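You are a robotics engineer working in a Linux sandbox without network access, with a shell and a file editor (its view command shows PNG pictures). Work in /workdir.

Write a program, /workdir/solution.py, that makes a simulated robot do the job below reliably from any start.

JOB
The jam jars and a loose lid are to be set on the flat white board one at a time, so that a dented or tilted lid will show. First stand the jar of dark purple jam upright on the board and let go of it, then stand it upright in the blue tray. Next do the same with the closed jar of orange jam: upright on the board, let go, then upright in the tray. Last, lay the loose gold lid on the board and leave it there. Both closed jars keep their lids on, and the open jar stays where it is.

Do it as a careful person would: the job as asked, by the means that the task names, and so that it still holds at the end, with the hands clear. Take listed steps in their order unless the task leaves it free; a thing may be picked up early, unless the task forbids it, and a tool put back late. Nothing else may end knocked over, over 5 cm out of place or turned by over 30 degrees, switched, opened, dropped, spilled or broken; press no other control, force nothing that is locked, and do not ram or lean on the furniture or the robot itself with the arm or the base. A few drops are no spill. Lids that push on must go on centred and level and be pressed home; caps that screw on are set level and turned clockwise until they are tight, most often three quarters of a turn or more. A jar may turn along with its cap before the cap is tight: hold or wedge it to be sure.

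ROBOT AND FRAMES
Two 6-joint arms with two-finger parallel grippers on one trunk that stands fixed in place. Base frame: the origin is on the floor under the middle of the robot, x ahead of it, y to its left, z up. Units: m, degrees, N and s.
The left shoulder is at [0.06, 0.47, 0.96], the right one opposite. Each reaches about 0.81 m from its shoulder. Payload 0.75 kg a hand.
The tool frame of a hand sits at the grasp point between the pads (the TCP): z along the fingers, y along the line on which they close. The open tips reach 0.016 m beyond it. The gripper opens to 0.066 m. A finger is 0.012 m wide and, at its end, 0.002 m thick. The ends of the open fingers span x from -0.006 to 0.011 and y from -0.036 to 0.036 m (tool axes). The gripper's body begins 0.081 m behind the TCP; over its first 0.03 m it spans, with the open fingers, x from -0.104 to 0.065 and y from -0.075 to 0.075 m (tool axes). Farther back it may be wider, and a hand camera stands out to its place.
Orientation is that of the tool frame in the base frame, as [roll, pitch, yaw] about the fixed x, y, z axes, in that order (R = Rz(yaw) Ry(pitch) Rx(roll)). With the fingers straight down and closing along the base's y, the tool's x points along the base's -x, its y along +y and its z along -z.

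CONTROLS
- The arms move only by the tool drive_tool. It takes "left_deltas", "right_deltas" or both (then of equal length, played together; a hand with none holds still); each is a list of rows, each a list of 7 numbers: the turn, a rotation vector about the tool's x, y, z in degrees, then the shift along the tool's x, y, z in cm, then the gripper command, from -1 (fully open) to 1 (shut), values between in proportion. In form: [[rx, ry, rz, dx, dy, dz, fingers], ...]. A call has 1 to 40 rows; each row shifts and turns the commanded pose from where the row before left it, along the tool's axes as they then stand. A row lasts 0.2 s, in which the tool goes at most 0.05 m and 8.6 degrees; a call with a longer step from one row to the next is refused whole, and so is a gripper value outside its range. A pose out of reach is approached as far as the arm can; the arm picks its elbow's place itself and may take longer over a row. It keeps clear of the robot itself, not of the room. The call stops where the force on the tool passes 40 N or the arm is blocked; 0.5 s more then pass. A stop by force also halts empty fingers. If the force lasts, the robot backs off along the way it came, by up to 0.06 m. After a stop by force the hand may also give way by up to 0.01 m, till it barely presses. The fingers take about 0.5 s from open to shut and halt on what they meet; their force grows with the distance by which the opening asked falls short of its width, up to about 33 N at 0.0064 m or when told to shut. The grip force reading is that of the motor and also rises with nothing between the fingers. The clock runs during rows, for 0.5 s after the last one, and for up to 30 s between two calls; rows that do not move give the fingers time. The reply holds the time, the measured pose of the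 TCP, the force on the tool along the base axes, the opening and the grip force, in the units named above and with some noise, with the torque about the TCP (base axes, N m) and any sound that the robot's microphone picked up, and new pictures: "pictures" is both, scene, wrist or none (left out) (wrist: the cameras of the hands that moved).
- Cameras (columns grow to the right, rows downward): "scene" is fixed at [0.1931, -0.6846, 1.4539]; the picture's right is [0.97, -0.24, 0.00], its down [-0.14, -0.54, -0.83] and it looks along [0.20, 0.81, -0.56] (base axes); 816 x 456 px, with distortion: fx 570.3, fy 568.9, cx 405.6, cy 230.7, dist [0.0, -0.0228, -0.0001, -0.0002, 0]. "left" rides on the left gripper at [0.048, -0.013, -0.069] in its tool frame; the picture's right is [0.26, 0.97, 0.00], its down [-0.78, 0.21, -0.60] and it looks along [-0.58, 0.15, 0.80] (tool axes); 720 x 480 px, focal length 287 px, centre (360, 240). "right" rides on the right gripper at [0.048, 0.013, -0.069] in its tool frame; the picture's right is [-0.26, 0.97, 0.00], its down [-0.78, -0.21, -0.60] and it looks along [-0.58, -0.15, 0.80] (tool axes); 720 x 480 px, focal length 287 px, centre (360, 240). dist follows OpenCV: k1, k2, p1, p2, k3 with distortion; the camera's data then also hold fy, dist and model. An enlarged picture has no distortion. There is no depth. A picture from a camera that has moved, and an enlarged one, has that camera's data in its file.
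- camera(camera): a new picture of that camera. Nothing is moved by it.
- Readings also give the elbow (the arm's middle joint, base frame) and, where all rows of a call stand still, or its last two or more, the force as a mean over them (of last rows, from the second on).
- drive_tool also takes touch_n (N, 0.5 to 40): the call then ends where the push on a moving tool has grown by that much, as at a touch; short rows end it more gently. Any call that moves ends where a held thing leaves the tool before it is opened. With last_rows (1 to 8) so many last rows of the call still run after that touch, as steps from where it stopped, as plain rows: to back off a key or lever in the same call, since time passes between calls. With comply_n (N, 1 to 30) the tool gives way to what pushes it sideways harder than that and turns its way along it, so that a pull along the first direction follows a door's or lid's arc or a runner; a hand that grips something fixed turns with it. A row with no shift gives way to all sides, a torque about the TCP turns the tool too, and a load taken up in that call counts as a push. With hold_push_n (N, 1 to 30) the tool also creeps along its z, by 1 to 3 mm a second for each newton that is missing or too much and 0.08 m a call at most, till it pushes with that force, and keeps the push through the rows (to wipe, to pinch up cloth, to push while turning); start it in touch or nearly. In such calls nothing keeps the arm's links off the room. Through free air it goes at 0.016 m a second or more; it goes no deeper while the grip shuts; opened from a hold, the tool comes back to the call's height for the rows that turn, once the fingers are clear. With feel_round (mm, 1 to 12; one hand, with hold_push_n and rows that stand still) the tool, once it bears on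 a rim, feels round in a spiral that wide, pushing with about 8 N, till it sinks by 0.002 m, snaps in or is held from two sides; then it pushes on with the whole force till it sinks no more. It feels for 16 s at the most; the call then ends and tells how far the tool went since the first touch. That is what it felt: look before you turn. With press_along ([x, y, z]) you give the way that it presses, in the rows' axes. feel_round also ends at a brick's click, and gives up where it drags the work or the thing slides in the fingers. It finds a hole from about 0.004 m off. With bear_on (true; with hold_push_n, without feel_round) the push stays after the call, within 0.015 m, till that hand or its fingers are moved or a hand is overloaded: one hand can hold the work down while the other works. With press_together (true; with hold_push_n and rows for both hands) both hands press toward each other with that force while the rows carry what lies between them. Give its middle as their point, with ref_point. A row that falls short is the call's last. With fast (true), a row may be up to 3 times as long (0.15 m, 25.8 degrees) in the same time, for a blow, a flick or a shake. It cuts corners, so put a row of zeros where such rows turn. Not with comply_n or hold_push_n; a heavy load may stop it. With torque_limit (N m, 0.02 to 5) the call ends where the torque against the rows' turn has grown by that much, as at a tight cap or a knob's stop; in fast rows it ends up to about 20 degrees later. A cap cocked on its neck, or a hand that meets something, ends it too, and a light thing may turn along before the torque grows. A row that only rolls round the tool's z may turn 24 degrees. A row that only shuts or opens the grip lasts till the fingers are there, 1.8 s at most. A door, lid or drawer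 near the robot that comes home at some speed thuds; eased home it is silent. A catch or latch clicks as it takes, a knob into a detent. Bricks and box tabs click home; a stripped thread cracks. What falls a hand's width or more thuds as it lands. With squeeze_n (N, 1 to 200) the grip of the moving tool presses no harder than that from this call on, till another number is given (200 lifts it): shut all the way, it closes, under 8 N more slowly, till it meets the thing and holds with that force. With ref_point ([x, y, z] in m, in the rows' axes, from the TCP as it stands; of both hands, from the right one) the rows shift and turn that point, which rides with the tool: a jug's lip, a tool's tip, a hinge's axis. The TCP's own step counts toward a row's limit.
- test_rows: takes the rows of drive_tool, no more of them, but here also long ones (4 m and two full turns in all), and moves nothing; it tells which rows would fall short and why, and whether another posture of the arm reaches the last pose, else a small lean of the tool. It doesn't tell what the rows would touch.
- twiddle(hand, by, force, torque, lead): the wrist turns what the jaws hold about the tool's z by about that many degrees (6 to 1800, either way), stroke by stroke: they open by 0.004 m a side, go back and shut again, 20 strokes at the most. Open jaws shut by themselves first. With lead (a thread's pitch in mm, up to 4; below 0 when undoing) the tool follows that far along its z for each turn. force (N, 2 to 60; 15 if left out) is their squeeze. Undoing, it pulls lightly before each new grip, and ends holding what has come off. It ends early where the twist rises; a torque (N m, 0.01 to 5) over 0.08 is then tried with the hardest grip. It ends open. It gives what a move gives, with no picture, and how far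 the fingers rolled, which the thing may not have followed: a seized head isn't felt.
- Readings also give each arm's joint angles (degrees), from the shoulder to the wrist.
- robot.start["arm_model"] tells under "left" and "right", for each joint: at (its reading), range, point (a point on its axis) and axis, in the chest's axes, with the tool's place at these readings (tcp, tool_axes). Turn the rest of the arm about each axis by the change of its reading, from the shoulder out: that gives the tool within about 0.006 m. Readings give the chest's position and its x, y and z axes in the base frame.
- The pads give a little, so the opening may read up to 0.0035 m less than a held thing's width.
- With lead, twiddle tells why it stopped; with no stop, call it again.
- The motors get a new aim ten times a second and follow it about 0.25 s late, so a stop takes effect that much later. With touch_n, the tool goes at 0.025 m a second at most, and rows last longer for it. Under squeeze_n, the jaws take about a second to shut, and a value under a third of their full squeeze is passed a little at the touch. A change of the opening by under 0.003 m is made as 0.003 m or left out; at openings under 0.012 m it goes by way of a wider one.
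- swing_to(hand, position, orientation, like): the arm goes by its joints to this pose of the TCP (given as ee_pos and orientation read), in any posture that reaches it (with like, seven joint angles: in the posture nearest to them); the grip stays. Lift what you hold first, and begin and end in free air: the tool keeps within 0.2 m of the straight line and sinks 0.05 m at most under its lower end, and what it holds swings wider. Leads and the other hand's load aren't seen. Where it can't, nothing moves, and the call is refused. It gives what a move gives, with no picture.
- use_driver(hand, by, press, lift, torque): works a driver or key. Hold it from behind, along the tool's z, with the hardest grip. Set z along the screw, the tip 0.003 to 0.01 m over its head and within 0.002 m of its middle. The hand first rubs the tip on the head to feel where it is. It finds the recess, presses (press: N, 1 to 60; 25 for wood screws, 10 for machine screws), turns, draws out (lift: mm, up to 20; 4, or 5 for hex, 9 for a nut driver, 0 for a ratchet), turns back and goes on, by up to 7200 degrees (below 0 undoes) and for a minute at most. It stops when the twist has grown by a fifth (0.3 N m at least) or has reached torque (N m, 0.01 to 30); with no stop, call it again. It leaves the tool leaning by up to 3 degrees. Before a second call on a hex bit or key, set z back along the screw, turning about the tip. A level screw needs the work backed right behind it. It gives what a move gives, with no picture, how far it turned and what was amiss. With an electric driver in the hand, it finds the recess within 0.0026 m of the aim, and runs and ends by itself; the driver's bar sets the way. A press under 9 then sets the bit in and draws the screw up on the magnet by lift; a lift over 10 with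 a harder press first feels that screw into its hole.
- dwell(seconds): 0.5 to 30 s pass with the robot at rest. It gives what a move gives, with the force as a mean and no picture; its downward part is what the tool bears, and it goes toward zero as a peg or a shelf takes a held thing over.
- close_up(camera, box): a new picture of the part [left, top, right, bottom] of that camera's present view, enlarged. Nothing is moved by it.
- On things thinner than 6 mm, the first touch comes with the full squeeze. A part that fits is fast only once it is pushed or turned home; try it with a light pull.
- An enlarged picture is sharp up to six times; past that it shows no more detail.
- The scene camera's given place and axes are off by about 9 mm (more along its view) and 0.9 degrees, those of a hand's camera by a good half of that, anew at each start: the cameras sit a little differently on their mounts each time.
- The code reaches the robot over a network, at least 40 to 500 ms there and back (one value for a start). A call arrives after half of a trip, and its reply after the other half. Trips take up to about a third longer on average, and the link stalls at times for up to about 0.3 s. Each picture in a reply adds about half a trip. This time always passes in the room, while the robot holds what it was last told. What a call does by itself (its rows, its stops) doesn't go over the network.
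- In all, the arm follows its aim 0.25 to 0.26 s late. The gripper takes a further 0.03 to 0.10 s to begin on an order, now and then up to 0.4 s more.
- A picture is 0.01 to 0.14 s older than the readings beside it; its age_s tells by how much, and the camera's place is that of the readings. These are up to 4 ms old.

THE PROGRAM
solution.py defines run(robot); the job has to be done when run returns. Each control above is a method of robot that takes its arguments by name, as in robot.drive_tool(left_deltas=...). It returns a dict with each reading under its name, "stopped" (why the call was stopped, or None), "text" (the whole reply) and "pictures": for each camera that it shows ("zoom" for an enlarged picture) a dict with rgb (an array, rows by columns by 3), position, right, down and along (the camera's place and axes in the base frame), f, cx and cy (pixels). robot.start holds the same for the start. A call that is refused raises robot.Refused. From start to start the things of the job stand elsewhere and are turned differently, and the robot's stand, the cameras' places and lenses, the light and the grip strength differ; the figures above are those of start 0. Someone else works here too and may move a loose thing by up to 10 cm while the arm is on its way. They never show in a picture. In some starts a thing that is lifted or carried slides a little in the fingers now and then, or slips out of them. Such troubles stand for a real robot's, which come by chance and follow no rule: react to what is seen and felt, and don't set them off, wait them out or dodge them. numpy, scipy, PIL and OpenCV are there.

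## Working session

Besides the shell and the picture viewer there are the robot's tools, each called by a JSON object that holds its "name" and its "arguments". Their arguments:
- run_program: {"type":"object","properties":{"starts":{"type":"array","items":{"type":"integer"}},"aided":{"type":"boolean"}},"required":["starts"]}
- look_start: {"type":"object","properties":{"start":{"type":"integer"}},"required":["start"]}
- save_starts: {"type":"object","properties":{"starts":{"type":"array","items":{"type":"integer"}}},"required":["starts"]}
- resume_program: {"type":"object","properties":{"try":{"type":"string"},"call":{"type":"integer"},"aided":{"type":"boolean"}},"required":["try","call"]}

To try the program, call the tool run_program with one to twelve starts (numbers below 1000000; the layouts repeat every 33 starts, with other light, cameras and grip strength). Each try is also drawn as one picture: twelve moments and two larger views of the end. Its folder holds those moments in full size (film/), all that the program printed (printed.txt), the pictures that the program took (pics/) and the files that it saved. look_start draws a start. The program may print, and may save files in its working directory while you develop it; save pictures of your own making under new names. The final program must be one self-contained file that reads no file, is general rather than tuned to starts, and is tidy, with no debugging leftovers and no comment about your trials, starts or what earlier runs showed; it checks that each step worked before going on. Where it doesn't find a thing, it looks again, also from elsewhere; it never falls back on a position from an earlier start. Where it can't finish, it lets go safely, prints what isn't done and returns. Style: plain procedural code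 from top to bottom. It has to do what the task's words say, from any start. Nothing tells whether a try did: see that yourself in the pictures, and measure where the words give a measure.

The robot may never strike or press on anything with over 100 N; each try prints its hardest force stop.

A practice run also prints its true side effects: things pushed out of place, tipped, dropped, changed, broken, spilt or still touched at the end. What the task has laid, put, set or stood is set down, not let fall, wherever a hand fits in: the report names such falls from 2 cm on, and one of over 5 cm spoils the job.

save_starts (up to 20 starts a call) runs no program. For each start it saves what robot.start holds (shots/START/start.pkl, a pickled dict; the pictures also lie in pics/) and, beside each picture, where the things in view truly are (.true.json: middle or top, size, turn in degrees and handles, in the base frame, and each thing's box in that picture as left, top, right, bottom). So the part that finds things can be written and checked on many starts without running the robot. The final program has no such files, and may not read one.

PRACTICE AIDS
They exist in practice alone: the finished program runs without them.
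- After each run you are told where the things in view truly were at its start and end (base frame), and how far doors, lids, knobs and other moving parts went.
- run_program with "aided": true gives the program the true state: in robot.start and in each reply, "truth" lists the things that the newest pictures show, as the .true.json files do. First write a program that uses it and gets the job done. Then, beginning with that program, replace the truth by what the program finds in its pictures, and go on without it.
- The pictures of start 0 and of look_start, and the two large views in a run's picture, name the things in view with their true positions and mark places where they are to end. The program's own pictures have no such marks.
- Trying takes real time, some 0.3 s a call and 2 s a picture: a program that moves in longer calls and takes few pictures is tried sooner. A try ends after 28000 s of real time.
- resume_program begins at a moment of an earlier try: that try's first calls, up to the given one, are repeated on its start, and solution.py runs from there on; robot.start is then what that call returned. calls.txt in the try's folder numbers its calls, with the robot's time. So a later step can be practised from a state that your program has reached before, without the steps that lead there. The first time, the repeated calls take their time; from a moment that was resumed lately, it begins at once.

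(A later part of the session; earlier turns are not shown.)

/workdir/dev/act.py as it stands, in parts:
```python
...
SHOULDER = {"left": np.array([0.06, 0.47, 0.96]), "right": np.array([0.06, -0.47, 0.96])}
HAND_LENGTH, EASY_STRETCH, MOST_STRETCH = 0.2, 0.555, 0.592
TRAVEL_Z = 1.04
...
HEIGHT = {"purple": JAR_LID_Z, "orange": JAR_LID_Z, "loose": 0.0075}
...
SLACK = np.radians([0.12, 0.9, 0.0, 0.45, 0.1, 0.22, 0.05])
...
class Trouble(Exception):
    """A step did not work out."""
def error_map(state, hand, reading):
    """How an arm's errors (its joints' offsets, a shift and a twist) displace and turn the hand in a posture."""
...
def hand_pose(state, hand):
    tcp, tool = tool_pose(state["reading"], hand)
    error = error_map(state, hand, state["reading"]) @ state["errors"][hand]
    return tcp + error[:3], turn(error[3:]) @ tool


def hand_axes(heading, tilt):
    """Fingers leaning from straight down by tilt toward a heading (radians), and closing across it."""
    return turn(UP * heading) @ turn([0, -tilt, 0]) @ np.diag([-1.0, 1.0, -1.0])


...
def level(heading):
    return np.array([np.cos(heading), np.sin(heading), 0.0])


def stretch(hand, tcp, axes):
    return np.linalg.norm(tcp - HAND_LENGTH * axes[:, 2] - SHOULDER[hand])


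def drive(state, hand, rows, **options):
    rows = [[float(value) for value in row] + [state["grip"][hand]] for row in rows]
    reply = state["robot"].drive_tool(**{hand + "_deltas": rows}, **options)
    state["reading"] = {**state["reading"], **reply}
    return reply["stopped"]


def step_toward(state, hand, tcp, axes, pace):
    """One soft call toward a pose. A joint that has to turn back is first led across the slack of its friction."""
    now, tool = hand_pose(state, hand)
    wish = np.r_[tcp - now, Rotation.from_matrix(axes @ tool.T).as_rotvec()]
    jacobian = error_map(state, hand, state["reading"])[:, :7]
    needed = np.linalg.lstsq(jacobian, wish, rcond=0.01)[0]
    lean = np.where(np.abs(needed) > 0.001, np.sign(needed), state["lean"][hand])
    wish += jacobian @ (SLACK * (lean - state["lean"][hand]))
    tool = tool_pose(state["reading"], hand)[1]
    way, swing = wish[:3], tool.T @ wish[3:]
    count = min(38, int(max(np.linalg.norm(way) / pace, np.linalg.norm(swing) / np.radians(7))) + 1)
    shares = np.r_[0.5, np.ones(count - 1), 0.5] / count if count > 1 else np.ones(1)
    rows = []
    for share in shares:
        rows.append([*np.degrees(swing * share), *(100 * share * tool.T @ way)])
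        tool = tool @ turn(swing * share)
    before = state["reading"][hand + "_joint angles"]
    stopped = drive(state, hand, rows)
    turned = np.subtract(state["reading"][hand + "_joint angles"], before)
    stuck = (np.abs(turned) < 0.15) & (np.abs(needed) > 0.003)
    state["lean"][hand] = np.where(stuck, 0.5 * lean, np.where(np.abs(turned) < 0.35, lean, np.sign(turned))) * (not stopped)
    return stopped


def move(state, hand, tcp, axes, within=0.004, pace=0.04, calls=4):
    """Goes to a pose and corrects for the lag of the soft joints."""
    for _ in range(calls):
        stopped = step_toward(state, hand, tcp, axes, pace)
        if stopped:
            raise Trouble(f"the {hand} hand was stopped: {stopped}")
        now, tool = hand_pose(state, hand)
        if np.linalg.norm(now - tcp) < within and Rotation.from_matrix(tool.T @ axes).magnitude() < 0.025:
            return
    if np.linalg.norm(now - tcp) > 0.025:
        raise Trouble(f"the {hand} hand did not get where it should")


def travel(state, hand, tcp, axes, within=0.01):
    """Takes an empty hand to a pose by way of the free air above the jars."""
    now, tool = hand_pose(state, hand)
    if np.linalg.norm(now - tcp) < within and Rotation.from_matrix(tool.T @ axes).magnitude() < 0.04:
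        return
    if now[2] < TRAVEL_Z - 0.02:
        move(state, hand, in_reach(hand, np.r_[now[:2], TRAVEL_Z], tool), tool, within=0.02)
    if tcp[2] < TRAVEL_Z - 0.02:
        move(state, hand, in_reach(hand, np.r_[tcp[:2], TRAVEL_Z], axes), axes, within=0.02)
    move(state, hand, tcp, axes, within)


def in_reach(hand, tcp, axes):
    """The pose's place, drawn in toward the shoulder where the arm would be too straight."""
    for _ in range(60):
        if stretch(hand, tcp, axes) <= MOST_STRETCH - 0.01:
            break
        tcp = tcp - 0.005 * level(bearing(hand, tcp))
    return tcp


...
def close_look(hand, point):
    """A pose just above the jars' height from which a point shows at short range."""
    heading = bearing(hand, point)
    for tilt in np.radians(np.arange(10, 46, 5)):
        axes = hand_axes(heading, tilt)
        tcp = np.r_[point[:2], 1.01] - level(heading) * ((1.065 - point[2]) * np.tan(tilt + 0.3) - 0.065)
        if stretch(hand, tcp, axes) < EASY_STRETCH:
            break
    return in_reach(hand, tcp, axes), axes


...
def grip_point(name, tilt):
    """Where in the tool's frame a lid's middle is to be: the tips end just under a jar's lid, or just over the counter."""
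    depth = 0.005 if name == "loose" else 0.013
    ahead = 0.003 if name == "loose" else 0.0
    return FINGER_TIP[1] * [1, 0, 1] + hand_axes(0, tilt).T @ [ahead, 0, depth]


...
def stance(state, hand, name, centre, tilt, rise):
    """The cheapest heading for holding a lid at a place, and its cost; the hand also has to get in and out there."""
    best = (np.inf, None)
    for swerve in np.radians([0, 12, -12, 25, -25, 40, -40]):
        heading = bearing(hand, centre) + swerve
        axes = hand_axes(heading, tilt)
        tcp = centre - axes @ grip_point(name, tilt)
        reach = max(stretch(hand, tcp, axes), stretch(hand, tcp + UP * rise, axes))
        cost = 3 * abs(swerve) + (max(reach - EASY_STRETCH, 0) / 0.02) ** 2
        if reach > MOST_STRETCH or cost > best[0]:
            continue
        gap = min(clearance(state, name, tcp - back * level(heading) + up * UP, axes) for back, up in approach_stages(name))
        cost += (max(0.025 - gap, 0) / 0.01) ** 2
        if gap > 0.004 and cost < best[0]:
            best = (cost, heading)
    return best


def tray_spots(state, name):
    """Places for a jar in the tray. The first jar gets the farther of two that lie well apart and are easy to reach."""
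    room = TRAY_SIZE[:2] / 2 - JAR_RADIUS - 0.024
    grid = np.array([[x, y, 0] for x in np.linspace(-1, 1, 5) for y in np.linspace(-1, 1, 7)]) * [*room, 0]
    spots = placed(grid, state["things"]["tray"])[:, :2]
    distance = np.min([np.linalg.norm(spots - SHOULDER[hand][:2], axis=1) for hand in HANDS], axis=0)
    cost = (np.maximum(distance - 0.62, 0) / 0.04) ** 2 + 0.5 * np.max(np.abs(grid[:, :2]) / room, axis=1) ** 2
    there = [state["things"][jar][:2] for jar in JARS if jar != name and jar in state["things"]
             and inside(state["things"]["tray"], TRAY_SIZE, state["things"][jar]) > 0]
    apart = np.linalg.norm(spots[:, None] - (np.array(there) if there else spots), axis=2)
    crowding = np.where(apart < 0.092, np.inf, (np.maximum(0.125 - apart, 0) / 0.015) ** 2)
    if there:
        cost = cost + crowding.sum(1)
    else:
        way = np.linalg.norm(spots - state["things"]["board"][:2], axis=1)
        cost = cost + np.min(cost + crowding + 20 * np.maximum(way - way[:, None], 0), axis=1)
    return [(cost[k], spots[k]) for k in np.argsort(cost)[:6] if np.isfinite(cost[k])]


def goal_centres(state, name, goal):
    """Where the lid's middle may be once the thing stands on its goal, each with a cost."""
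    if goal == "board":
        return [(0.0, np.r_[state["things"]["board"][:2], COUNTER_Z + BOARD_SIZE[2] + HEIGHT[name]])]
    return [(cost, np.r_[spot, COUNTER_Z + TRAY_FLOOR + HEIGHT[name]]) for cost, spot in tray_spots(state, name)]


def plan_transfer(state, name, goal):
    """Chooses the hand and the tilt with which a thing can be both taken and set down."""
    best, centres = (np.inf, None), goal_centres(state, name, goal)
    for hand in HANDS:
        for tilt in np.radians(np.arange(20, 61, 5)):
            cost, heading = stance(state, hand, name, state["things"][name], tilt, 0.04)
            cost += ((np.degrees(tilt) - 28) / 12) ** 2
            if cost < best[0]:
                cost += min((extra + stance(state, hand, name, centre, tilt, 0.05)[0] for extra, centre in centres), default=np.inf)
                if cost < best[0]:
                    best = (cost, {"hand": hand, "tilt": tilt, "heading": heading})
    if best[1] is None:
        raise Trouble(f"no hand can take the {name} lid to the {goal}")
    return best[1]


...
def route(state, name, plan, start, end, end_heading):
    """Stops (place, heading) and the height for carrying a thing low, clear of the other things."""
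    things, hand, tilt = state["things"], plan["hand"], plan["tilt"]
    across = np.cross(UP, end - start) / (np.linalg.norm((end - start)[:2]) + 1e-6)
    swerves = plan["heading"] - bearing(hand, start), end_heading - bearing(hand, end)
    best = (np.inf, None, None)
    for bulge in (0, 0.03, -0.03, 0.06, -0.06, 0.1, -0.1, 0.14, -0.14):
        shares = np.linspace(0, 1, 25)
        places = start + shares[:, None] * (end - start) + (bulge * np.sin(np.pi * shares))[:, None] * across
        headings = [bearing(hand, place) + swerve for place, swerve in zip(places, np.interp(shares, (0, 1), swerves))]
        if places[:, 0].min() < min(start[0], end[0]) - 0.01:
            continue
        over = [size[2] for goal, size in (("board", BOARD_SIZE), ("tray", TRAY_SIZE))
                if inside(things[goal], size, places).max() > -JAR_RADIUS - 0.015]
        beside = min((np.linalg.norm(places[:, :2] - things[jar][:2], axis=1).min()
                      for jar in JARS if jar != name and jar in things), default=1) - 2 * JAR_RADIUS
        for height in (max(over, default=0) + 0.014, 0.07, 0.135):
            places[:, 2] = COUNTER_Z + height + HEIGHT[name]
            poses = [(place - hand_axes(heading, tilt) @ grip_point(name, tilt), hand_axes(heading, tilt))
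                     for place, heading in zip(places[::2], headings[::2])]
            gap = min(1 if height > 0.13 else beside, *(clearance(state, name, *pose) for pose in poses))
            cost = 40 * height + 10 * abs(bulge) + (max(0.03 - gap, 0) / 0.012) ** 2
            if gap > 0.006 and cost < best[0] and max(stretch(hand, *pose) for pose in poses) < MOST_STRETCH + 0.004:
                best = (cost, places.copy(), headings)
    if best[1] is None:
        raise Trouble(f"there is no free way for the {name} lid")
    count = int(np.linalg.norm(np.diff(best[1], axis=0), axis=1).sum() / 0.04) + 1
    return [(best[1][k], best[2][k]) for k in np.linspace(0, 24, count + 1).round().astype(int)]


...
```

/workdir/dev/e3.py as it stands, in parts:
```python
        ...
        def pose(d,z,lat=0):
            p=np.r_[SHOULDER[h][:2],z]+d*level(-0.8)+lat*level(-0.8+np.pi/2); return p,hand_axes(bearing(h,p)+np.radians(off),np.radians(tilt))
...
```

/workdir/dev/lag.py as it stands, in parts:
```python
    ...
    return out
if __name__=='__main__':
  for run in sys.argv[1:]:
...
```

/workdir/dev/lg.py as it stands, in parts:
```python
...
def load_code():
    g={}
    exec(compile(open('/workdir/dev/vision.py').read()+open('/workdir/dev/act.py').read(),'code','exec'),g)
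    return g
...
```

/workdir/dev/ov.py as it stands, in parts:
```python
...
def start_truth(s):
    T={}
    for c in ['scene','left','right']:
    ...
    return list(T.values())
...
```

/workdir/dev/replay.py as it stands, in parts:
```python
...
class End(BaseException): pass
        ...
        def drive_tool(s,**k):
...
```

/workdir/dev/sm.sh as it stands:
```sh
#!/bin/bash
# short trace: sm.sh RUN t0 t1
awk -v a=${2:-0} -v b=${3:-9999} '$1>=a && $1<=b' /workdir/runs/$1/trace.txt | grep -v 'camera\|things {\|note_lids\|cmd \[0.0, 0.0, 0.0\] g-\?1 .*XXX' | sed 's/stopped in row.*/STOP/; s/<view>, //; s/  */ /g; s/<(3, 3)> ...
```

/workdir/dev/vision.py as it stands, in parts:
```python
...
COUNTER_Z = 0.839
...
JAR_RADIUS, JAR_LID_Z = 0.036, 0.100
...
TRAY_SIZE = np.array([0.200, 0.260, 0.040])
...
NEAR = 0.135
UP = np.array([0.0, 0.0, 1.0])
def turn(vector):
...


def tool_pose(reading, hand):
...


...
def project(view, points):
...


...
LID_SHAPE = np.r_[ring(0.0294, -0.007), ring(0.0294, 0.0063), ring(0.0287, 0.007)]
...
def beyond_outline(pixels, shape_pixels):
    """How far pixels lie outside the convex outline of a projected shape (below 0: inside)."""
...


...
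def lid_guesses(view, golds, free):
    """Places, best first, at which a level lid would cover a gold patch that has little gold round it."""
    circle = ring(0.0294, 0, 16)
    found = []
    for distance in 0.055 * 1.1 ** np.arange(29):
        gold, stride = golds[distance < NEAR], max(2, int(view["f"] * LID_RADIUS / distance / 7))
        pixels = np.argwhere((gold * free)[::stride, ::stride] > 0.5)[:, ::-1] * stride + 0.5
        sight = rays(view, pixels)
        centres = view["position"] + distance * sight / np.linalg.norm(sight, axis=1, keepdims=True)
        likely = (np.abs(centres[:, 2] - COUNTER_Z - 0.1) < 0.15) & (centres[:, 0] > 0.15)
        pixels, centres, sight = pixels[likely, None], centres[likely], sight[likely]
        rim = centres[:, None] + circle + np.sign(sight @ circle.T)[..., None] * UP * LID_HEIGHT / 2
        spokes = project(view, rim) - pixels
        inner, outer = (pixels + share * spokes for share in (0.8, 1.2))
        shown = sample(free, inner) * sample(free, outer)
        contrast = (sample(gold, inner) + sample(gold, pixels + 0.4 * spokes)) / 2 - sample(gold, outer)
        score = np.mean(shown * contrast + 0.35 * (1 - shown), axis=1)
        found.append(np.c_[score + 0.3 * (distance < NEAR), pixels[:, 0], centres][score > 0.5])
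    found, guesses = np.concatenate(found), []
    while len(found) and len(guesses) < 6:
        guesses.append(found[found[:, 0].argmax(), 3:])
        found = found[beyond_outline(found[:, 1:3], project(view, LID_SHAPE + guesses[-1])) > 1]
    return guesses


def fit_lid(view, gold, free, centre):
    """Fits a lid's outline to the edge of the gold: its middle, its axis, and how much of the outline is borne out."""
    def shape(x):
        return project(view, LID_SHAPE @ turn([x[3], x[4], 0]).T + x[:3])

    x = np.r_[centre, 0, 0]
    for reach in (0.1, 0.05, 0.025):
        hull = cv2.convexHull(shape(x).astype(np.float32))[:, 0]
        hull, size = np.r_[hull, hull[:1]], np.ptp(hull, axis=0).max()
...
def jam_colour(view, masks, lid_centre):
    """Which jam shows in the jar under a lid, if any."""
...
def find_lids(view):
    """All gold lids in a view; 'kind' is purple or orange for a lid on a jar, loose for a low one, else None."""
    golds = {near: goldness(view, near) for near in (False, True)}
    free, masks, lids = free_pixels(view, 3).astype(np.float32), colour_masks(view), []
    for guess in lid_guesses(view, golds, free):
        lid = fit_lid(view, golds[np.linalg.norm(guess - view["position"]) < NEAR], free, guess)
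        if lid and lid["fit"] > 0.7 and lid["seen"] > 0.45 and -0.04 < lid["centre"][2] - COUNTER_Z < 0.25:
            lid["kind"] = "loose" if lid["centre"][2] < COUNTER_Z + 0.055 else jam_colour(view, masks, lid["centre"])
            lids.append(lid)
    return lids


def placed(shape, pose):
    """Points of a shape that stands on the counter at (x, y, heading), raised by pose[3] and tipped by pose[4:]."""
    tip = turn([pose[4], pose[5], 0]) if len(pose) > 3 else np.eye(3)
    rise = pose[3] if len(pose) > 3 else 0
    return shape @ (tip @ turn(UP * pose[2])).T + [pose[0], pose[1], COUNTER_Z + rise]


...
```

```bash
cd /workdir && python3 - <<'EOF'
s=open('dev/vision.py').read()
old=s[s.index('        found.append(np.c_[score + 0.3 * (distance < NEAR)'):s.index('def fit_lid')]
new='''        found.append(np.c_[score + 0.3 * (distance < NEAR), np.full(len(score), distance), pixels[:, 0], centres][score > 0.5])
    found = np.concatenate(found)
    return found[np.argsort(-found[:, 0]), 1:]


'''
s=s.replace(old,new)
s=s.replace('''    """Places, best first, at which a level lid would cover a gold patch that has little gold round it."""''','''    """Range, pixel and place, best first, of level lids that would cover a gold patch with little gold round it."""''')
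old=s[s.index('    for guess in lid_guesses(view, golds, free):'):s.index('def placed')]
new='''    guesses = lid_guesses(view, golds, free)
    for _ in range(10):
        if not len(guesses):
            break
        near, centre = guesses[0, 0] < NEAR, guesses[0, 3:]
        lid = fit_lid(view, golds[near], free, centre)
        if lid and lid["fit"] > 0.68 and lid["seen"] > 0.45 and -0.04 < lid["centre"][2] - COUNTER_Z < 0.25:
            lid["kind"] = "loose" if lid["centre"][2] < COUNTER_Z + 0.055 else jam_colour(view, masks, lid["centre"])
            lids.append(lid)
            centre, alike = lid["centre"], True
        else:
            alike = ((guesses[:, 0] < NEAR) == near) & (np.abs(np.log(guesses[:, 0] / guesses[0, 0])) < 0.25)
        covered = beyond_outline(guesses[:, 1:3], project(view, LID_SHAPE + centre)) < 1
        guesses = guesses[1:][~(covered & alike)[1:]]
    return lids


'''
s=s.replace(old,new)
open('dev/vision.py','w').write(s)
EOF
(python3 dev/evalnear.py 005_start0 005_start1 005_start2 2>&1 | tail -30) & (python3 dev/evalv.py l 2>&1 | tail -20); wait
```

```text
WRONG 1l s1 0.094 0.45 orange orange 0.79 0.79
miss 1l s1 orange 0.45
miss 2l B2 loose 0.44
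WRONG 4l P2 0.066 0.43 orange orange 1.0 0.6
WRONG 7l B2 0.159 0.21 loose purple 0.69 0.57
mount 8 left 0.7083333333333334
mount 8 right 0.75
mount 9 left 0.6527777777777778
mount 15 left 0.5
n 178 238 time 0.25 median [ 0.01279437 -1.2289597   0.        ] flag [ 0.00495853 -0.83141097  1.        ] [0.00303233 1.60882755 0.        ] [[0.002, 0.004, 0.026, 0.038], [-3.929, -2.671, 1.792, 3.991], [0.0, 0.0, 1.0, 1.0]]
005_start0 90 True (array([3.8, 0.4, 4.6]), array([1.4, 1. , 2.2]), np.float64(0.78), 'purple')
005_start0 93 True (array([4. , 0.1, 4.7]), array([0.6, 1.1, 2.1]), np.float64(0.72), 'purple')
005_start0 129 True (array([4.7, 0.4, 3.5]), array([1.5, 0.5, 1.9]), np.float64(0.72), 'purple')
005_start0 134 True (array([ 5. , -0. ,  3.2]), array([0.8, 0.2, 2.3]), np.float64(0.76), 'purple')
005_start0 219 True (array([3.2, 0.1, 4.7]), array([-0.3, -2.9,  0.9]), np.float64(0.79), 'orange')
005_start0 225 True (array([3.3, 0.1, 3.4]), array([ 0.1, -2.8,  1.4]), np.float64(0.78), 'orange')
005_start2 224 True (array([-0.3, -2.5,  2.9]), array([-4.5, -0.5,  3. ]), np.float64(0.78), 'purple')
005_start2 232 True (array([-0.1, -2.9,  2.9]), array([-4. , -1. ,  4.2]), np.float64(0.79), 'purple')
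70 held diff/y [ 0.04 -0.   -0.04 -0.22] [0.26 0.25 0.47 0.52]
206 err [ 0.93 -1.23  1.5  -0.18  0.23  0.92] [1.54 2.09 0.91 0.56 0.72 0.06]
```

View /workdir/m.png

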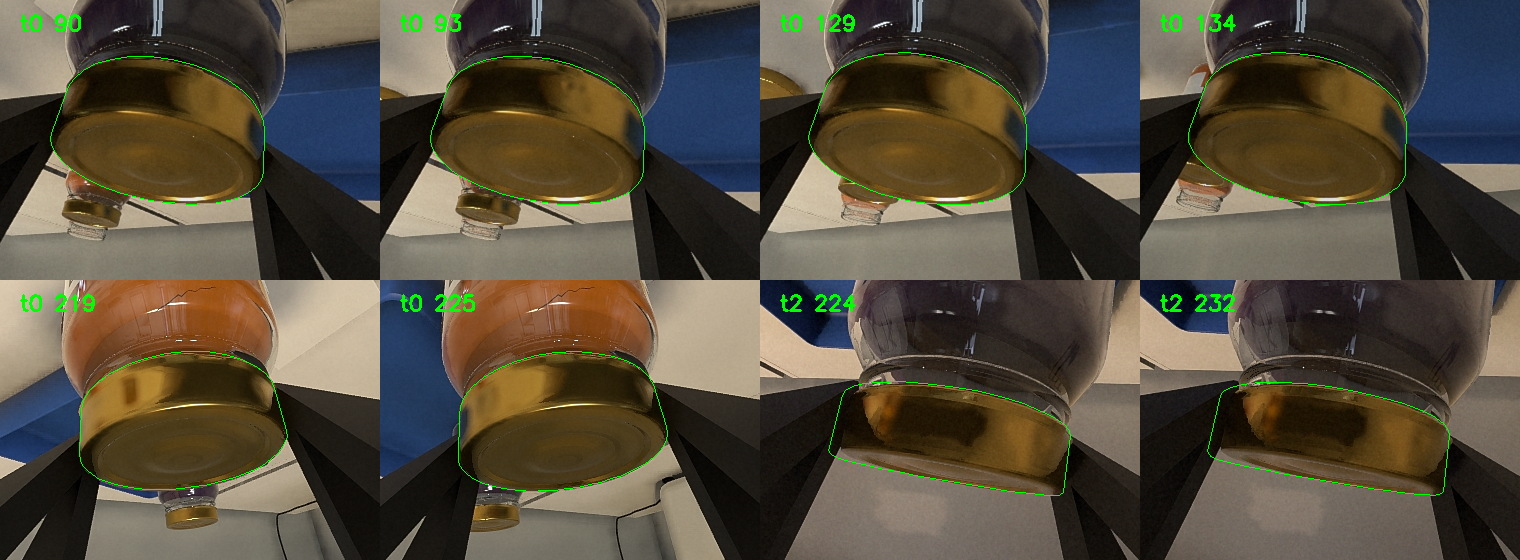

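View /workdir/m_l.png

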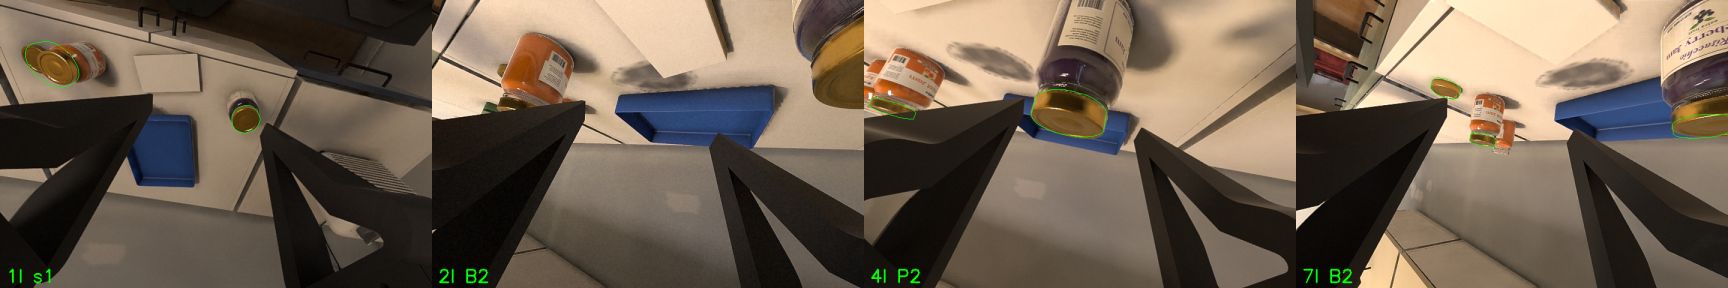

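```bash
cd /workdir && python3 -c "
import pickle
d=pickle.load(open('shots/0/start.pkl','rb'))
m=d['arm_model']['left']
for k,v in m.items(): print(k,v)
"; cat dev/e3.py; ls runs/006_start0; W=200 dev/sm.sh 006_start2 | tail -60
```

```text
at [50.95, 11.99, 0.0, 73.9, 0.0, 94.95, 50.88]
range [[-175.0, 175.0], [-104.0, 70.0], [0.0, 0.0], [2.0, 178.0], [-175.0, 175.0], [-105.0, 126.0], [-175.0, 175.0]]
point [[0.06, 0.47, -0.048], [0.06, 0.47, 0.0], [0.06, 0.47, 0.0], [0.136, 0.3764, 0.2811], [0.2616, 0.2214, 0.2954], [0.3245, 0.144, 0.3026], [0.3235, 0.1452, 0.1979]]
axis [[0.0, 0.0, -1.0], [0.7766, 0.6299, 0.0], [0.0, 0.0, 0.0], [0.7766, 0.6299, 0.0], [-0.6283, 0.7746, -0.0717], [0.7766, 0.6299, -0.0001], [0.0093, -0.0114, 0.9999]]
slides [False, False, False, False, False, False, False]
tcp [0.3227, 0.1462, 0.1029]
tool_axes [[-1.0, 0.0005, 0.0085], [0.0006, 0.9999, 0.0114], [-0.0085, 0.0114, -0.9999]]

def run(robot):
    state = {"robot": robot, "reading": robot.start, "things": {}, "grip": dict.fromkeys(HANDS, -1),
             "arms": robot.start["arm_model"], "mount": dict.fromkeys(HANDS, np.zeros(3)), "errors": dict.fromkeys(HANDS, np.zeros(13)),
             "lean": dict.fromkeys(HANDS, np.zeros(7))}
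    h='left'; out=open('out.txt','w')
    travel(state,'right',*overview('right',1)); travel(state,h,*overview(h,1))
    def go(tag,p,ax,calls=4,pace=0.015):
        L=[]
        for k in range(calls):
            st=step_toward(state,h,p,ax,pace); now,tool=hand_pose(state,h); r=state['reading']
            e=turn(-UP*bearing(h,p))@(now-p)*1000; L.append(str(e.round(0).astype(int).tolist()).replace(' ','')+('S' if st else ''))
            if np.abs(e).max()<1.5: break
        print(tag,' '.join(L),'rot',round(np.degrees(Rotation.from_matrix(tool.T@ax).magnitude()),1),'q',[round(r[h+'_joint angles'][j]) for j in(1,3,4,5,6)],'F',round(np.linalg.norm(r[h+'_force'])),'s',round(stretch(h,p,ax),3),file=out)
    for tilt,off in((62,2),(70,-1)):
        def pose(d,z,lat=0):
            p=np.r_[SHOULDER[h][:2],z]+d*level(-0.8)+lat*level(-0.8+np.pi/2); return p,hand_axes(bearing(h,p)+np.radians(off),np.radians(tilt))
        travel(state,h,*pose(0.5,1.06))
        go('start',*pose(0.5,1.0))
        for d in np.arange(0.53,0.73,0.038): go(f'out {d:.2f}',*pose(d,1.0),calls=2)
        if tilt==62:
            for z,d,lat in((1.03,.72,0),(1.0,.72,0),(1.004,.72,0),(1.0,.72,0),(1.0,.716,0),(1.0,.72,0.002),(1.0,.72,0)): go(f'z{z} d{d} l{lat}',*pose(d,z,lat))
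        for d in (0.66,0.6,0.56,0.52): go(f'in {d:.2f}',*pose(d,1.0),calls=2)
        if tilt==62:
            for z,d,lat in((1.03,.52,0),(1.0,.52,0),(1.004,.52,0),(1.0,.52,0),(1.0,.516,0),(1.0,.52,0.002),(1.0,.52,0)): go(f'z{z} d{d} l{lat}',*pose(d,z,lat))
    out.close()
calls.txt
film
film.png
out.txt
pics
printed.txt
solution.pyawk: fatal: cannot open file `/workdir/runs/006_start2/trace.txt' for reading: No such file or directory
```

```bash
cd /workdir && cut -c1-150 runs/006_start2/out.txt | head -28; python3 dev/lag.py 005_start0 005_start2 2>&1 | grep -v 'j [35]' | cut -c1-150
```

```text
start [3,3,27] [0,-1,0] rot 0.7 q [2, 120, -148, 6, 151] F 6 s 0.35
out 0.53 [-1,-1,-2] [1,2,0] rot 0.2 q [8, 114, -143, 4, 144] F 12 s 0.378
out 0.57 [-1,2,2] [0,-1,1] rot 0.7 q [14, 105, -105, 2, 106] F 13 s 0.414
out 0.61 [0,0,-1] rot 0.7 q [20, 95, -42, 4, 42] F 14 s 0.45
out 0.64 [0,-2,-1] [1,2,0] rot 0.3 q [27, 84, -20, 8, 21] F 17 s 0.486
out 0.68 [-1,0,0] rot 0.2 q [34, 72, -11, 12, 13] F 21 s 0.523
out 0.72 [0,-1,0] rot 0.6 q [43, 56, -6, 20, 6] F 26 s 0.56
z1.03 d0.72 l0 [3,1,-3] [0,0,-1] rot 0.2 q [42, 52, -6, 24, 6] F 31 s 0.568
z1.0 d0.72 l0 [-1,-1,9] [1,1,-5] [1,0,-3] [1,0,-3] rot 0.4 q [43, 56, -7, 20, 8] F 30 s 0.56
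z1.004 d0.72 l0 [-1,-1,8] [1,0,4] [0,3,0] [-1,-3,-4] rot 0.6 q [43, 56, -7, 20, 7] F 8 s 0.561
z1.0 d0.72 l0 [0,0,2] [0,2,0] [1,-1,1] rot 0.2 q [43, 56, -7, 20, 8] F 27 s 0.56
z1.0 d0.716 l0 [1,-1,-10] [0,-1,0] rot 0.3 q [42, 58, -7, 19, 8] F 28 s 0.556
z1.0 d0.72 l0.002 [0,0,8] [0,1,1] rot 0.2 q [43, 56, -7, 20, 8] F 26 s 0.56
z1.0 d0.72 l0 [1,1,2] [-1,-1,-4] [0,-1,1] rot 0.3 q [43, 56, -7, 20, 8] F 26 s 0.56
in 0.66 [1,2,-5] [0,0,0] rot 0.2 q [30, 79, -14, 10, 15] F 22 s 0.502
in 0.60 [0,0,3] [1,0,5] rot 0.8 q [19, 97, -57, 3, 58] F 9 s 0.444
in 0.56 [-1,0,-6] [0,-1,0] rot 0.2 q [12, 107, -112, 3, 114] F 5 s 0.406
in 0.52 [1,-2,2] [0,0,1] rot 0.5 q [6, 116, -151, 5, 152] F 13 s 0.369
z1.03 d0.52 l0 [0,2,-15] [-1,2,-12] [-2,2,-11] [0,-4,0] rot 0.4 q [3, 113, -56, 3, 58] F 6 s 0.381
z1.0 d0.52 l0 [1,-2,30] [0,-2,1] [0,-1,-1] rot 1.4 q [6, 116, -152, 5, 152] F 14 s 0.369
z1.004 d0.52 l0 [0,2,-1] [0,0,1] rot 0.2 q [5, 116, -135, 4, 137] F 6 s 0.37
z1.0 d0.52 l0 [0,-2,0] [0,-1,0] rot 0.1 q [6, 116, -141, 5, 143] F 8 s 0.369
z1.0 d0.516 l0 [1,-1,1] rot 0.3 q [5, 117, -145, 5, 146] F 14 s 0.365
z1.0 d0.52 l0.002 [0,2,0] [0,0,-1] rot 0.3 q [6, 116, -142, 4, 144] F 13 s 0.369
z1.0 d0.52 l0 [1,1,0] rot 0.3 q [6, 116, -140, 5, 142] F 6 s 0.369
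start [1,-2,0] [0,0,-1] rot 0.3 q [4, 125, -4, -18, 3] F 14 s 0.33
out 0.53 [-1,-1,4] [1,1,0] rot 0.3 q [8, 118, -4, -17, 3] F 14 s 0.359
out 0.57 [0,1,-1] rot 0.4 q [14, 110, -5, -14, 4] F 15 s 0.395
005_start0 left fk err 1.1
  j 0 + [0.  0.2 0.3] - [-0.1  0.2  0.6] held+ [-0.   0.1  0.2] held- [-0.2 -0.1  0. ]
  j 1 + [0.6 0.8 0.9] - [-1.9 -1.1 -0. ] held+ [-0.3  0.   0.4] held- [-2.6 -2.  -1.5]
  j 2 + [-0.   0.4  0.8] - [-1.  -0.7 -0.3] held+ [0.2 0.5 0.7] held- [-1.1 -0.8 -0.5]
  j 4 + [-0.3  0.1  0.5] - [-0.5 -0.3  0.1] held+ [-0.5 -0.3 -0.1] held- [-1.  -0.8 -0.7]
005_start0 right fk err 1.1
  j 0 + [0.1 0.4 0.7] - [-0.1 -0.1  0.3] held+ [-0.   0.1  0.3] held- 
  j 1 + [0.5 0.6 0.9] - [-1.9 -1.2 -0.5] held+ [-0.1  0.5  0.7] held- [-2.8 -2.6 -1.2]
  j 2 + [-0.3  0.3  0.7] - [-0.9 -0.5 -0.4] held+ [-0.1  0.3  0.7] held- [-1.  -0.5 -0.3]
  j 4 + [-0.2  0.3  0.6] - [-0.6 -0.3  0.2] held+ [-0.2  0.   0.3] held- [-0.6 -0.5 -0.4]
005_start2 left fk err 1.4
  j 0 + [-0.8 -0.   0.9] - [-1.1 -0.   0.6] held+ [-0.1 -0.   0.1] held- [-0.4 -0.3 -0.2]
  j 1 + [0.  0.9 1.8] - [-1.8 -1.3  0.5] held+ [-0.9 -0.6 -0.2] held- [-3.1 -1.3  0.6]
  j 2 + [-1.4  0.3  0.9] - [-1.3 -0.5  0.1] held+ [0.  0.8 1.8] held- [-1.5 -1.1  0.1]
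  j 4 + [-0.1  0.5  1.7] - [-0.5 -0.   0.4] held+ [-0.2  0.   0.5] held- [-0.8 -0.4  0. ]
005_start2 right fk err 0.9
  j 0 + [0.3 1.  1.2] - [0.1 1.1 1.9] held+  held- 
  j 1 + [0.5 1.2 2.4] - [-1.2 -0.4  0.9] held+  held- 
  j 2 + [-0.1  0.4  1. ] - [-1.3 -0.7 -0.2] held+  held- 
  j 4 + [-0.4  0.2  0.5] - [-1.1 -0.4 -0.1] held+  held- 
```

```bash
cd /workdir && cat dev/ov.py | head -40; python3 - <<'EOF'
import sys; sys.path.insert(0,'/workdir/dev')
from lg import *
for t in start_truth(2): print(t)
EOF
```

```text
import numpy as np, cv2, pickle, json
from scipy.spatial.transform import Rotation as Rot
def camR(p): 
    M=np.array([p['right'],p['down'],p['along']],float); u,s,vt=np.linalg.svd(M); return u@vt
def proj(p,X,R=None,c=None):
    R=camR(p) if R is None else R; c=np.array(p['position']) if c is None else c
    q=(np.asarray(X)-c)@R.T; z=np.maximum(q[...,2],1e-3); x=q[...,0]/z;y=q[...,1]/z
    if 'dist' in p:
        k1,k2,p1,p2,k3=p['dist']; r2=x*x+y*y; d=1+k1*r2+k2*r2**2+k3*r2**3
        x,y=x*d+2*p1*x*y+p2*(r2+2*x*x),y*d+p1*(r2+2*y*y)+2*p2*x*y
    return np.stack([p['f']*x+p['cx'],p.get('fy',p['f'])*y+p['cy']],-1)
def rect(c,sx,sy,yaw,z):
    a=np.radians(yaw);u=np.array([np.cos(a),np.sin(a)]);v=np.array([-u[1],u[0]])
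    return np.array([[*(np.array(c[:2])+u*i*sx/2+v*j*sy/2),z] for i,j in((1,1),(-1,1),(-1,-1),(1,-1))])
def circ(c,r,z,n=48):
    t=np.linspace(0,2*np.pi,n,endpoint=False); return np.stack([c[0]+r*np.cos(t),c[1]+r*np.sin(t),z+0*t],1)
def outlines(truth):
    L=[]
    for t in truth:
        if 'size' not in t: continue
        n=t['name'];c=t['centre'];z0,z1=t['foot_top_z']
        if n[:3] in('mel','har'): L.append(rect(c,*t['size'][:2],t['yaw'],z1))
        elif n=='lid': L+= [circ(c,0.0305,z1),circ(c,0.0305,z0)]
        elif 'jar' in n: L.append(circ(c,0.036,z0))
    return L
def draw(p,L,R=None,c=None,col=(0,255,0),im=None):
    im=p['rgb'].copy() if im is None else im
    for X in L:
        u=proj(p,X,R,c)
        if np.abs(u).max()<5000: cv2.polylines(im,[np.round((u-0.5)*16).astype(np.int32)],True,col,1,cv2.LINE_AA,4)
    return im
def mont(ims,cols,out,sc=1):
    h=max(i.shape[0] for i in ims);w=max(i.shape[1] for i in ims)
    W=np.zeros((h*((len(ims)+cols-1)//cols),w*cols,3),np.uint8)
    for k,i in enumerate(ims):
        if i.ndim==2: i=np.dstack([i]*3)
        W[h*(k//cols):h*(k//cols)+i.shape[0],w*(k%cols):w*(k%cols)+i.shape[1]]=i
    if sc!=1: W=cv2.resize(W,None,fx=sc,fy=sc,interpolation=cv2.INTER_AREA if sc<1 else cv2.INTER_CUBIC)
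    cv2.imwrite(out,W[...,::-1])
def start_truth(s):
{'name': 'blueberry jam jar', 'centre': [0.44, 0.231, 0.891], 'size': [0.072, 0.072, 0.103], 'yaw': 73.0, 'tilt': 0, 'foot_top_z': [0.839, 0.942], 'box': [664, 134, 720, 203]}
{'name': 'melamine offcut', 'centre': [0.445, 0.1, 0.847], 'size': [0.144, 0.083, 0.016], 'yaw': -175.0, 'tilt': 0, 'foot_top_z': [0.839, 0.855], 'box': [524, 123, 628, 188]}
{'name': 'hardware kit tray', 'centre': [0.673, 0.052, 0.859], 'size': [0.2, 0.26, 0.04], 'yaw': -9.0, 'tilt': 0, 'foot_top_z': [0.839, 0.879], 'box': [428, 282, 629, 378]}
{'name': 'apricot jam jar', 'centre': [0.43, -0.086, 0.891], 'size': [0.072, 0.072, 0.103], 'yaw': 95.0, 'tilt': 0, 'foot_top_z': [0.839, 0.942], 'box': [370, 197, 441, 275]}
{'name': 'lid', 'centre': [0.44, -0.22, 0.847], 'size': [0.061, 0.061, 0.014], 'yaw': 90.0, 'tilt': 0, 'foot_top_z': [0.84, 0.854], 'box': [277, 230, 324, 271]}
{'name': 'lid', 'centre': [0.43, -0.086, 0.939], 'size': [0.061, 0.061, 0.014], 'yaw': 94.0, 'tilt': 0, 'foot_top_z': [0.932, 0.946], 'box': [377, 252, 442, 305]}
{'name': 'fan heater', 'centre': [0.58, 0.65, 0.965], 'size': [0.22, 0.13, 0.252], 'yaw': -90.0, 'tilt': 0, 'foot_top_z': [0.84, 1.091], 'handles': [[0.59, 0.68, 1.085]]}
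{'name': 'fan heater heat dial', 'centre': [0.58, 0.585, 1.073], 'handles': [[0.58, 0.585, 1.072]], 'moves': 'turns', 'axis': [0.0, 0.0, -1.0], 'pivot': [0.58, 0.585, 1.063], 'now': 0.0, 'shut_open': [0.0, 120.0]}
{'name': 'apricot jam jar', 'centre': [0.557, -0.225, 0.891], 'size': [0.072, 0.072, 0.103], 'yaw': 146.0, 'tilt': 0, 'foot_top_z': [0.839, 0.942], 'box': [295, 290, 350, 377]}
{'name': 'lid', 'centre': [0.44, 0.231, 0.939], 'size': [0.061, 0.061, 0.014], 'yaw': 73.0, 'tilt': 0, 'foot_top_z': [0.932, 0.946]}
```

```bash
cd /workdir && python3 - <<'EOF'
s=open('dev/act.py').read()
def rep(a,b,new):
    global s
    i=s.index(a); j=s.index(b,i); s=s[:i]+new+s[j:]
s=s.replace('''HAND_LENGTH, EASY_STRETCH, MOST_STRETCH = 0.2, 0.555, 0.592''','''ARM_LENGTH, HAND_LENGTH = 0.606, 0.2
EASY_STRETCH, MOST_STRETCH = 0.51, 0.58''')
rep('def drive(','def drive(','''def wrist_bend(hand, tcp, axes):
    """How far the fingers dip below the line of the forearm, and how far they point aside from it (sines)."""
    arm = tcp - HAND_LENGTH * axes[:, 2] - SHOULDER[hand]
    slope = np.arcsin(arm[2] / np.linalg.norm(arm)) - np.arccos(min(np.linalg.norm(arm) / ARM_LENGTH, 1))
    heading = np.arctan2(arm[1], arm[0])
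    return axes[:, 2] @ (np.sin(slope) * level(heading) - np.cos(slope) * UP), axes[:, 2] @ level(heading + np.pi / 2)


def strain(hand, name, tcp, axes):
    """A cost for holding a thing in a pose: the arm loses its feel when its elbow or its wrist is nearly straight."""
    reach, (dip, aside) = stretch(hand, tcp, axes), wrist_bend(hand, tcp, axes)
    if reach > MOST_STRETCH + 0.008 or dip < -0.3 * abs(aside) or np.hypot(dip, aside) < 0.12:
        return np.inf
    easy = EASY_STRETCH + 0.025 * (name == "loose")
    return (max(reach - easy, 0) / 0.015) ** 2 + (max(0.25 - np.hypot(dip, aside), 0) / 0.06) ** 2 + (min(dip, 0) / 0.1) ** 2


''')
rep('def step_toward','def travel','''def step_toward(state, hand, tcp, axes, pace):
    """One soft call toward a pose. A joint that has to turn back is helped across the slack of its friction."""
    now, tool = hand_pose(state, hand)
    wish = np.r_[tcp - now, Rotation.from_matrix(axes @ tool.T).as_rotvec()]
    jacobian = error_map(state, hand, state["reading"])[:, :7]
    needed = np.linalg.lstsq(jacobian, wish, rcond=0.01)[0]
    extra = np.clip(np.sign(needed) * SLACK - state["slack"][hand], -1.5 * np.abs(needed), 1.5 * np.abs(needed))
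    wish += jacobian @ extra
    tool = tool_pose(state["reading"], hand)[1]
    way, swing = wish[:3], tool.T @ wish[3:]
    count = min(38, int(max(np.linalg.norm(way) / pace, np.linalg.norm(swing) / np.radians(7))) + 1)
    shares = np.r_[0.5, np.ones(count - 1), 0.5] / count if count > 1 else np.ones(1)
    rows = []
    for share in shares:
        rows.append([*np.degrees(swing * share), *(100 * share * tool.T @ way)])
        tool = tool @ turn(swing * share)
    return drive(state, hand, rows)


def move(state, hand, tcp, axes, within=0.004, pace=0.04, calls=5):
    """Goes to a pose and corrects for the lag of the soft joints. Far out, their friction alone can stop a call."""
    stops = 0
    for _ in range(calls):
        far = stretch(hand, tcp, axes) > EASY_STRETCH + 0.025 and state["grip"][hand] > 0
        stopped = step_toward(state, hand, tcp, axes, min(pace, 0.006) if far or stops else pace)
        now, tool = hand_pose(state, hand)
        stops += bool(stopped)
        if stopped and (stops > 2 or stretch(hand, now, tool) < EASY_STRETCH):
            raise Trouble(f"the {hand} hand was stopped")
        if np.linalg.norm(now - tcp) < within and Rotation.from_matrix(tool.T @ axes).magnitude() < 0.025:
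            return
    if np.linalg.norm(now - tcp) > 0.025:
        raise Trouble(f"the {hand} hand did not get where it should")


''')
rep('def drive(','def step_toward','''def drive(state, hand, rows, **options):
    """Runs rows, and keeps track of where each joint's command now lies in the slack of its friction."""
    rows, before = np.array(rows, float), state["reading"]
    reply = state["robot"].drive_tool(**{hand + "_deltas": np.c_[rows, np.full(len(rows), state["grip"][hand])].tolist()}, **options)
    state["reading"] = {**before, **reply}
    tool = tool_pose(before, hand)[1]
    asked = np.r_[tool @ rows[:, 3:].sum(0) / 100, tool @ np.radians(rows[:, :3].sum(0))]
    asked = np.linalg.lstsq(error_map(state, hand, before)[:, :7], asked, rcond=0.01)[0]
    turned = np.radians(np.subtract(reply[hand + "_joint angles"], before[hand + "_joint angles"]))
    slack = np.where(np.abs(turned) > 0.006, np.sign(turned) * SLACK, state["slack"][hand] + asked - turned)
    state["slack"][hand] = np.clip(slack, -SLACK, SLACK) * (not reply["stopped"])
    return reply["stopped"]


''')
s=s.replace('"lean": dict','"slack": dict')
s=s.replace("if stretch(hand, tcp, axes) <= MOST_STRETCH - 0.01:","if stretch(hand, tcp, axes) <= MOST_STRETCH - 0.005:")
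s=s.replace("        if stretch(hand, tcp, axes) < EASY_STRETCH:\n            break","        if stretch(hand, tcp, axes) < EASY_STRETCH + 0.04:\n            break")
rep('        reach = max(stretch(hand, tcp, axes), stretch','        gap = min(clearance','''        cost = 3 * abs(swerve) + max(strain(hand, name, tcp, axes), strain(hand, name, tcp + UP * rise, axes))
        if cost >= best[0]:
            continue
''')
s=s.replace("room = TRAY_SIZE[:2] / 2 - JAR_RADIUS - 0.024","room = TRAY_SIZE[:2] / 2 - JAR_RADIUS - 0.02")
s=s.replace("np.arange(20, 61, 5)","np.arange(20, 67, 4)")
s=s.replace("cost += ((np.degrees(tilt) - 28) / 12) ** 2","cost += ((np.degrees(tilt) - 30) / 14) ** 2")
s=s.replace('''            cost = 40 * height + 10 * abs(bulge) + (max(0.03 - gap, 0) / 0.012) ** 2
            if gap > 0.006 and cost < best[0] and max(stretch(hand, *pose) for pose in poses) < MOST_STRETCH + 0.004:''','''            cost = 40 * height + 10 * abs(bulge) + (max(0.03 - gap, 0) / 0.012) ** 2
            cost += min(max(strain(hand, name, *pose) for pose in poses), 40) / 4
            if gap > 0.006 and cost < best[0] and max(stretch(hand, *pose) for pose in poses) < MOST_STRETCH + 0.012:''')
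open('dev/act.py','w').write(s)
EOF
cat > dev/plans.py <<'EOF'
import sys; sys.path.insert(0,'/workdir/dev')
from lg import *
def true_things(T):
    th={}
    jars=[t for t in T if 'jar' in t['name']]; lids=[t for t in T if t['name']=='lid']
    for t in T:
        if t['name'][:3]=='mel': th['board']=np.r_[t['centre'][:2],np.radians(t['yaw'])]
        if t['name'][:3]=='har': th['tray']=np.r_[t['centre'][:2],np.radians(t['yaw'])]
    for j in jars:
        closed=any(np.hypot(*np.subtract(l['centre'],j['centre'])[:2])<.01 and l['centre'][2]>.9 for l in lids)
        th['purple' if j['name'][:4]=='blue' else 'orange' if closed else 'open']=np.r_[j['centre'][:2],COUNTER_Z+JAR_LID_Z]
    for l in lids:
        if l['centre'][2]<.9: th['loose']=np.r_[l['centre'][:2],COUNTER_Z+.0075]
    return th
def desc(state,hand,name,c,heading,tilt):
    ax=hand_axes(heading,tilt); p=c-ax@grip_point(name,tilt); d,a=wrist_bend(hand,p,ax)
    return f"{stretch(hand,p+UP*.04,ax)*1000:.0f}/{np.degrees(d):.0f},{np.degrees(a):.0f}"
if __name__=='__main__':
  import time; t0=time.time()
  for s in (map(int,sys.argv[1:]) if len(sys.argv)>1 else range(20)):
    st={'things':true_things(start_truth(s))}; out=[]
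    for name,goal in [("purple","board"),("purple","tray"),("orange","board"),("orange","tray"),("loose","board")]:
        try:
            pl=plan_transfer(st,name,goal); h,t=pl['hand'],pl['tilt']
            _,end,cost,eh=min([(e,c,*stance(st,h,name,c,t,0.05)) for e,c in goal_centres(st,name,goal)],key=lambda o:o[0]+o[2])
            r=route(st,name,pl,st['things'][name],end,eh)
            out.append(f"{h[0]}{np.degrees(t):.0f} {desc(st,h,name,st['things'][name],pl['heading'],t)}>{desc(st,h,name,end,eh,t)} h{(r[0][0][2]-COUNTER_Z-HEIGHT[name])*1000:.0f}")
            st['things'][name]=end
        except Trouble as e: out.append('FAIL '+str(e)); break
    print(s,' | '.join(out))
  print(time.time()-t0)
EOF
python3 dev/plans.py
```

```text
0 l28 332/32,-0>486/40,0 h30 | l32 471/36,-0>511/38,-0 h54 | r40 446/23,0>516/32,-0 h54 | l40 441/25,-0>510/30,-0 h54 | r28 338/18,-0>531/38,-0 h30
1 l28 353/32,0>451/38,0 h30 | l44 391/16,0>522/27,-0 h54 | r44 371/13,-0>513/27,-0 h30 | l52 367/5,14>513/17,0 h54 | r28 338/18,-0>542/40,-0 h30
2 l28 408/34,0>491/41,-0 h30 | l56 395/1,14>517/12,-0 h54 | l52 524/18,0>408/8,13 h30 | r64 519/4,15>548/8,-14 h54 | r44 324/-3,-12>550/25,0 h30
3 l28 348/32,0>444/38,-0 h30 | l44 384/16,-0>521/27,0 h54 | l40 511/30,-0>399/22,0 h30 | l56 347/-2,-15>515/12,13 h54 | r32 323/12,-0>533/35,0 h30
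4 l28 361/32,0>403/36,0 h30 | l40 358/20,0>504/29,-0 h54 | l52 518/17,0>319/3,15 h30 | l48 333/10,14>517/23,12 h54 | l40 549/28,-0>321/5,11 h30
5 l32 396/29,0>493/37,0 h30 | l40 463/27,-0>512/30,0 h54 | r28 375/33,-0>462/39,0 h30 | r44 402/17,0>520/27,-0 h54 | r28 274/14,0>426/27,0 h30
6 l28 485/39,0>447/38,-0 h30 | l52 363/5,14>516/17,-0 h54 | l44 524/27,-0>387/16,-0 h30 | l52 363/5,14>509/16,0 h54 | r40 365/6,10>546/29,0 h30
7 l28 395/33,0>402/36,0 h30 | l32 387/31,0>491/36,0 h54 | r56 428/2,-14>519/14,0 h30 | l44 342/14,0>513/26,-0 h54 | l40 549/28,-0>320/5,11 h30
8 l28 387/33,0>490/41,-0 h30 | l32 474/36,-0>496/37,-0 h54 | r28 364/32,-0>475/40,0 h30 | r44 415/18,0>515/26,0 h54 | r28 274/14,0>440/28,0 h30
9 l28 346/32,0>460/39,0 h30 | l44 400/17,0>520/27,-0 h54 | r40 399/20,0>502/30,0 h30 | r60 441/-0,15>539/11,0 h54 | r32 326/13,-9>502/31,0 h30
10 l28 383/33,0>443/38,-0 h30 | r44 477/23,-0>510/26,-0 h54 | r36 376/24,0>507/35,-0 h30 | l36 413/28,-0>499/33,-0 h54 | r28 302/16,-0>506/35,-0 h30
11 l28 368/33,0>477/40,0 h30 | l48 403/12,-0>515/22,-0 h54 | l44 508/25,0>418/18,-0 h30 | l48 403/12,-0>520/22,0 h54 | r44 352/-1,-12>559/27,0 h30
12 l28 354/32,0>394/36,0 h30 | l44 334/14,0>516/26,0 h54 | l28 499/40,-0>394/36,0 h30 | l56 295/-3,16>520/13,13 h54 | l40 549/28,-0>311/4,11 h30
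13 l28 315/32,-0>437/37,0 h30 | l32 422/33,0>510/38,-0 h54 | l40 509/30,0>391/22,0 h30 | l44 377/16,0>512/26,11 h54 | r32 354/14,-0>530/34,-0 h30
14 l28 415/34,-0>420/37,0 h30 | l36 390/27,0>505/34,0 h54 | l40 520/31,0>375/21,0 h30 | l56 322/-3,-16>528/16,26 h70 | r36 342/9,10>541/32,0 h30
15 l28 291/33,0>421/37,-0 h30 | l40 376/21,-0>504/29,0 h54 | l32 505/37,-0>406/32,0 h30 | l40 376/21,-0>515/31,0 h54 | r32 323/13,9>530/34,-0 h30
16 l40 358/18,0>503/30,0 h30 | l56 453/6,14>526/13,-0 h54 | r32 429/31,-0>509/39,0 h30 | l56 453/6,14>529/14,0 h54 | r28 353/19,-0>492/34,0 h30
17 l28 349/32,-0>462/39,0 h30 | l32 446/34,-0>491/36,-0 h54 | r36 419/26,0>508/35,-0 h30 | l44 402/17,0>517/27,-0 h54 | r28 338/18,-0>507/35,-0 h30
18 l28 431/35,0>451/38,-0 h30 | l52 367/5,14>511/16,0 h54 | r56 404/-0,14>512/12,0 h30 | r60 505/7,14>543/11,-0 h54 | r36 351/10,-9>553/34,0 h30
19 l28 440/36,-0>433/37,-0 h30 | l44 372/16,-0>503/25,0 h54 | r44 405/15,0>512/27,0 h30 | l40 387/22,0>516/31,0 h54 | r32 354/14,-0>527/34,0 h30
11.5861976146698
```

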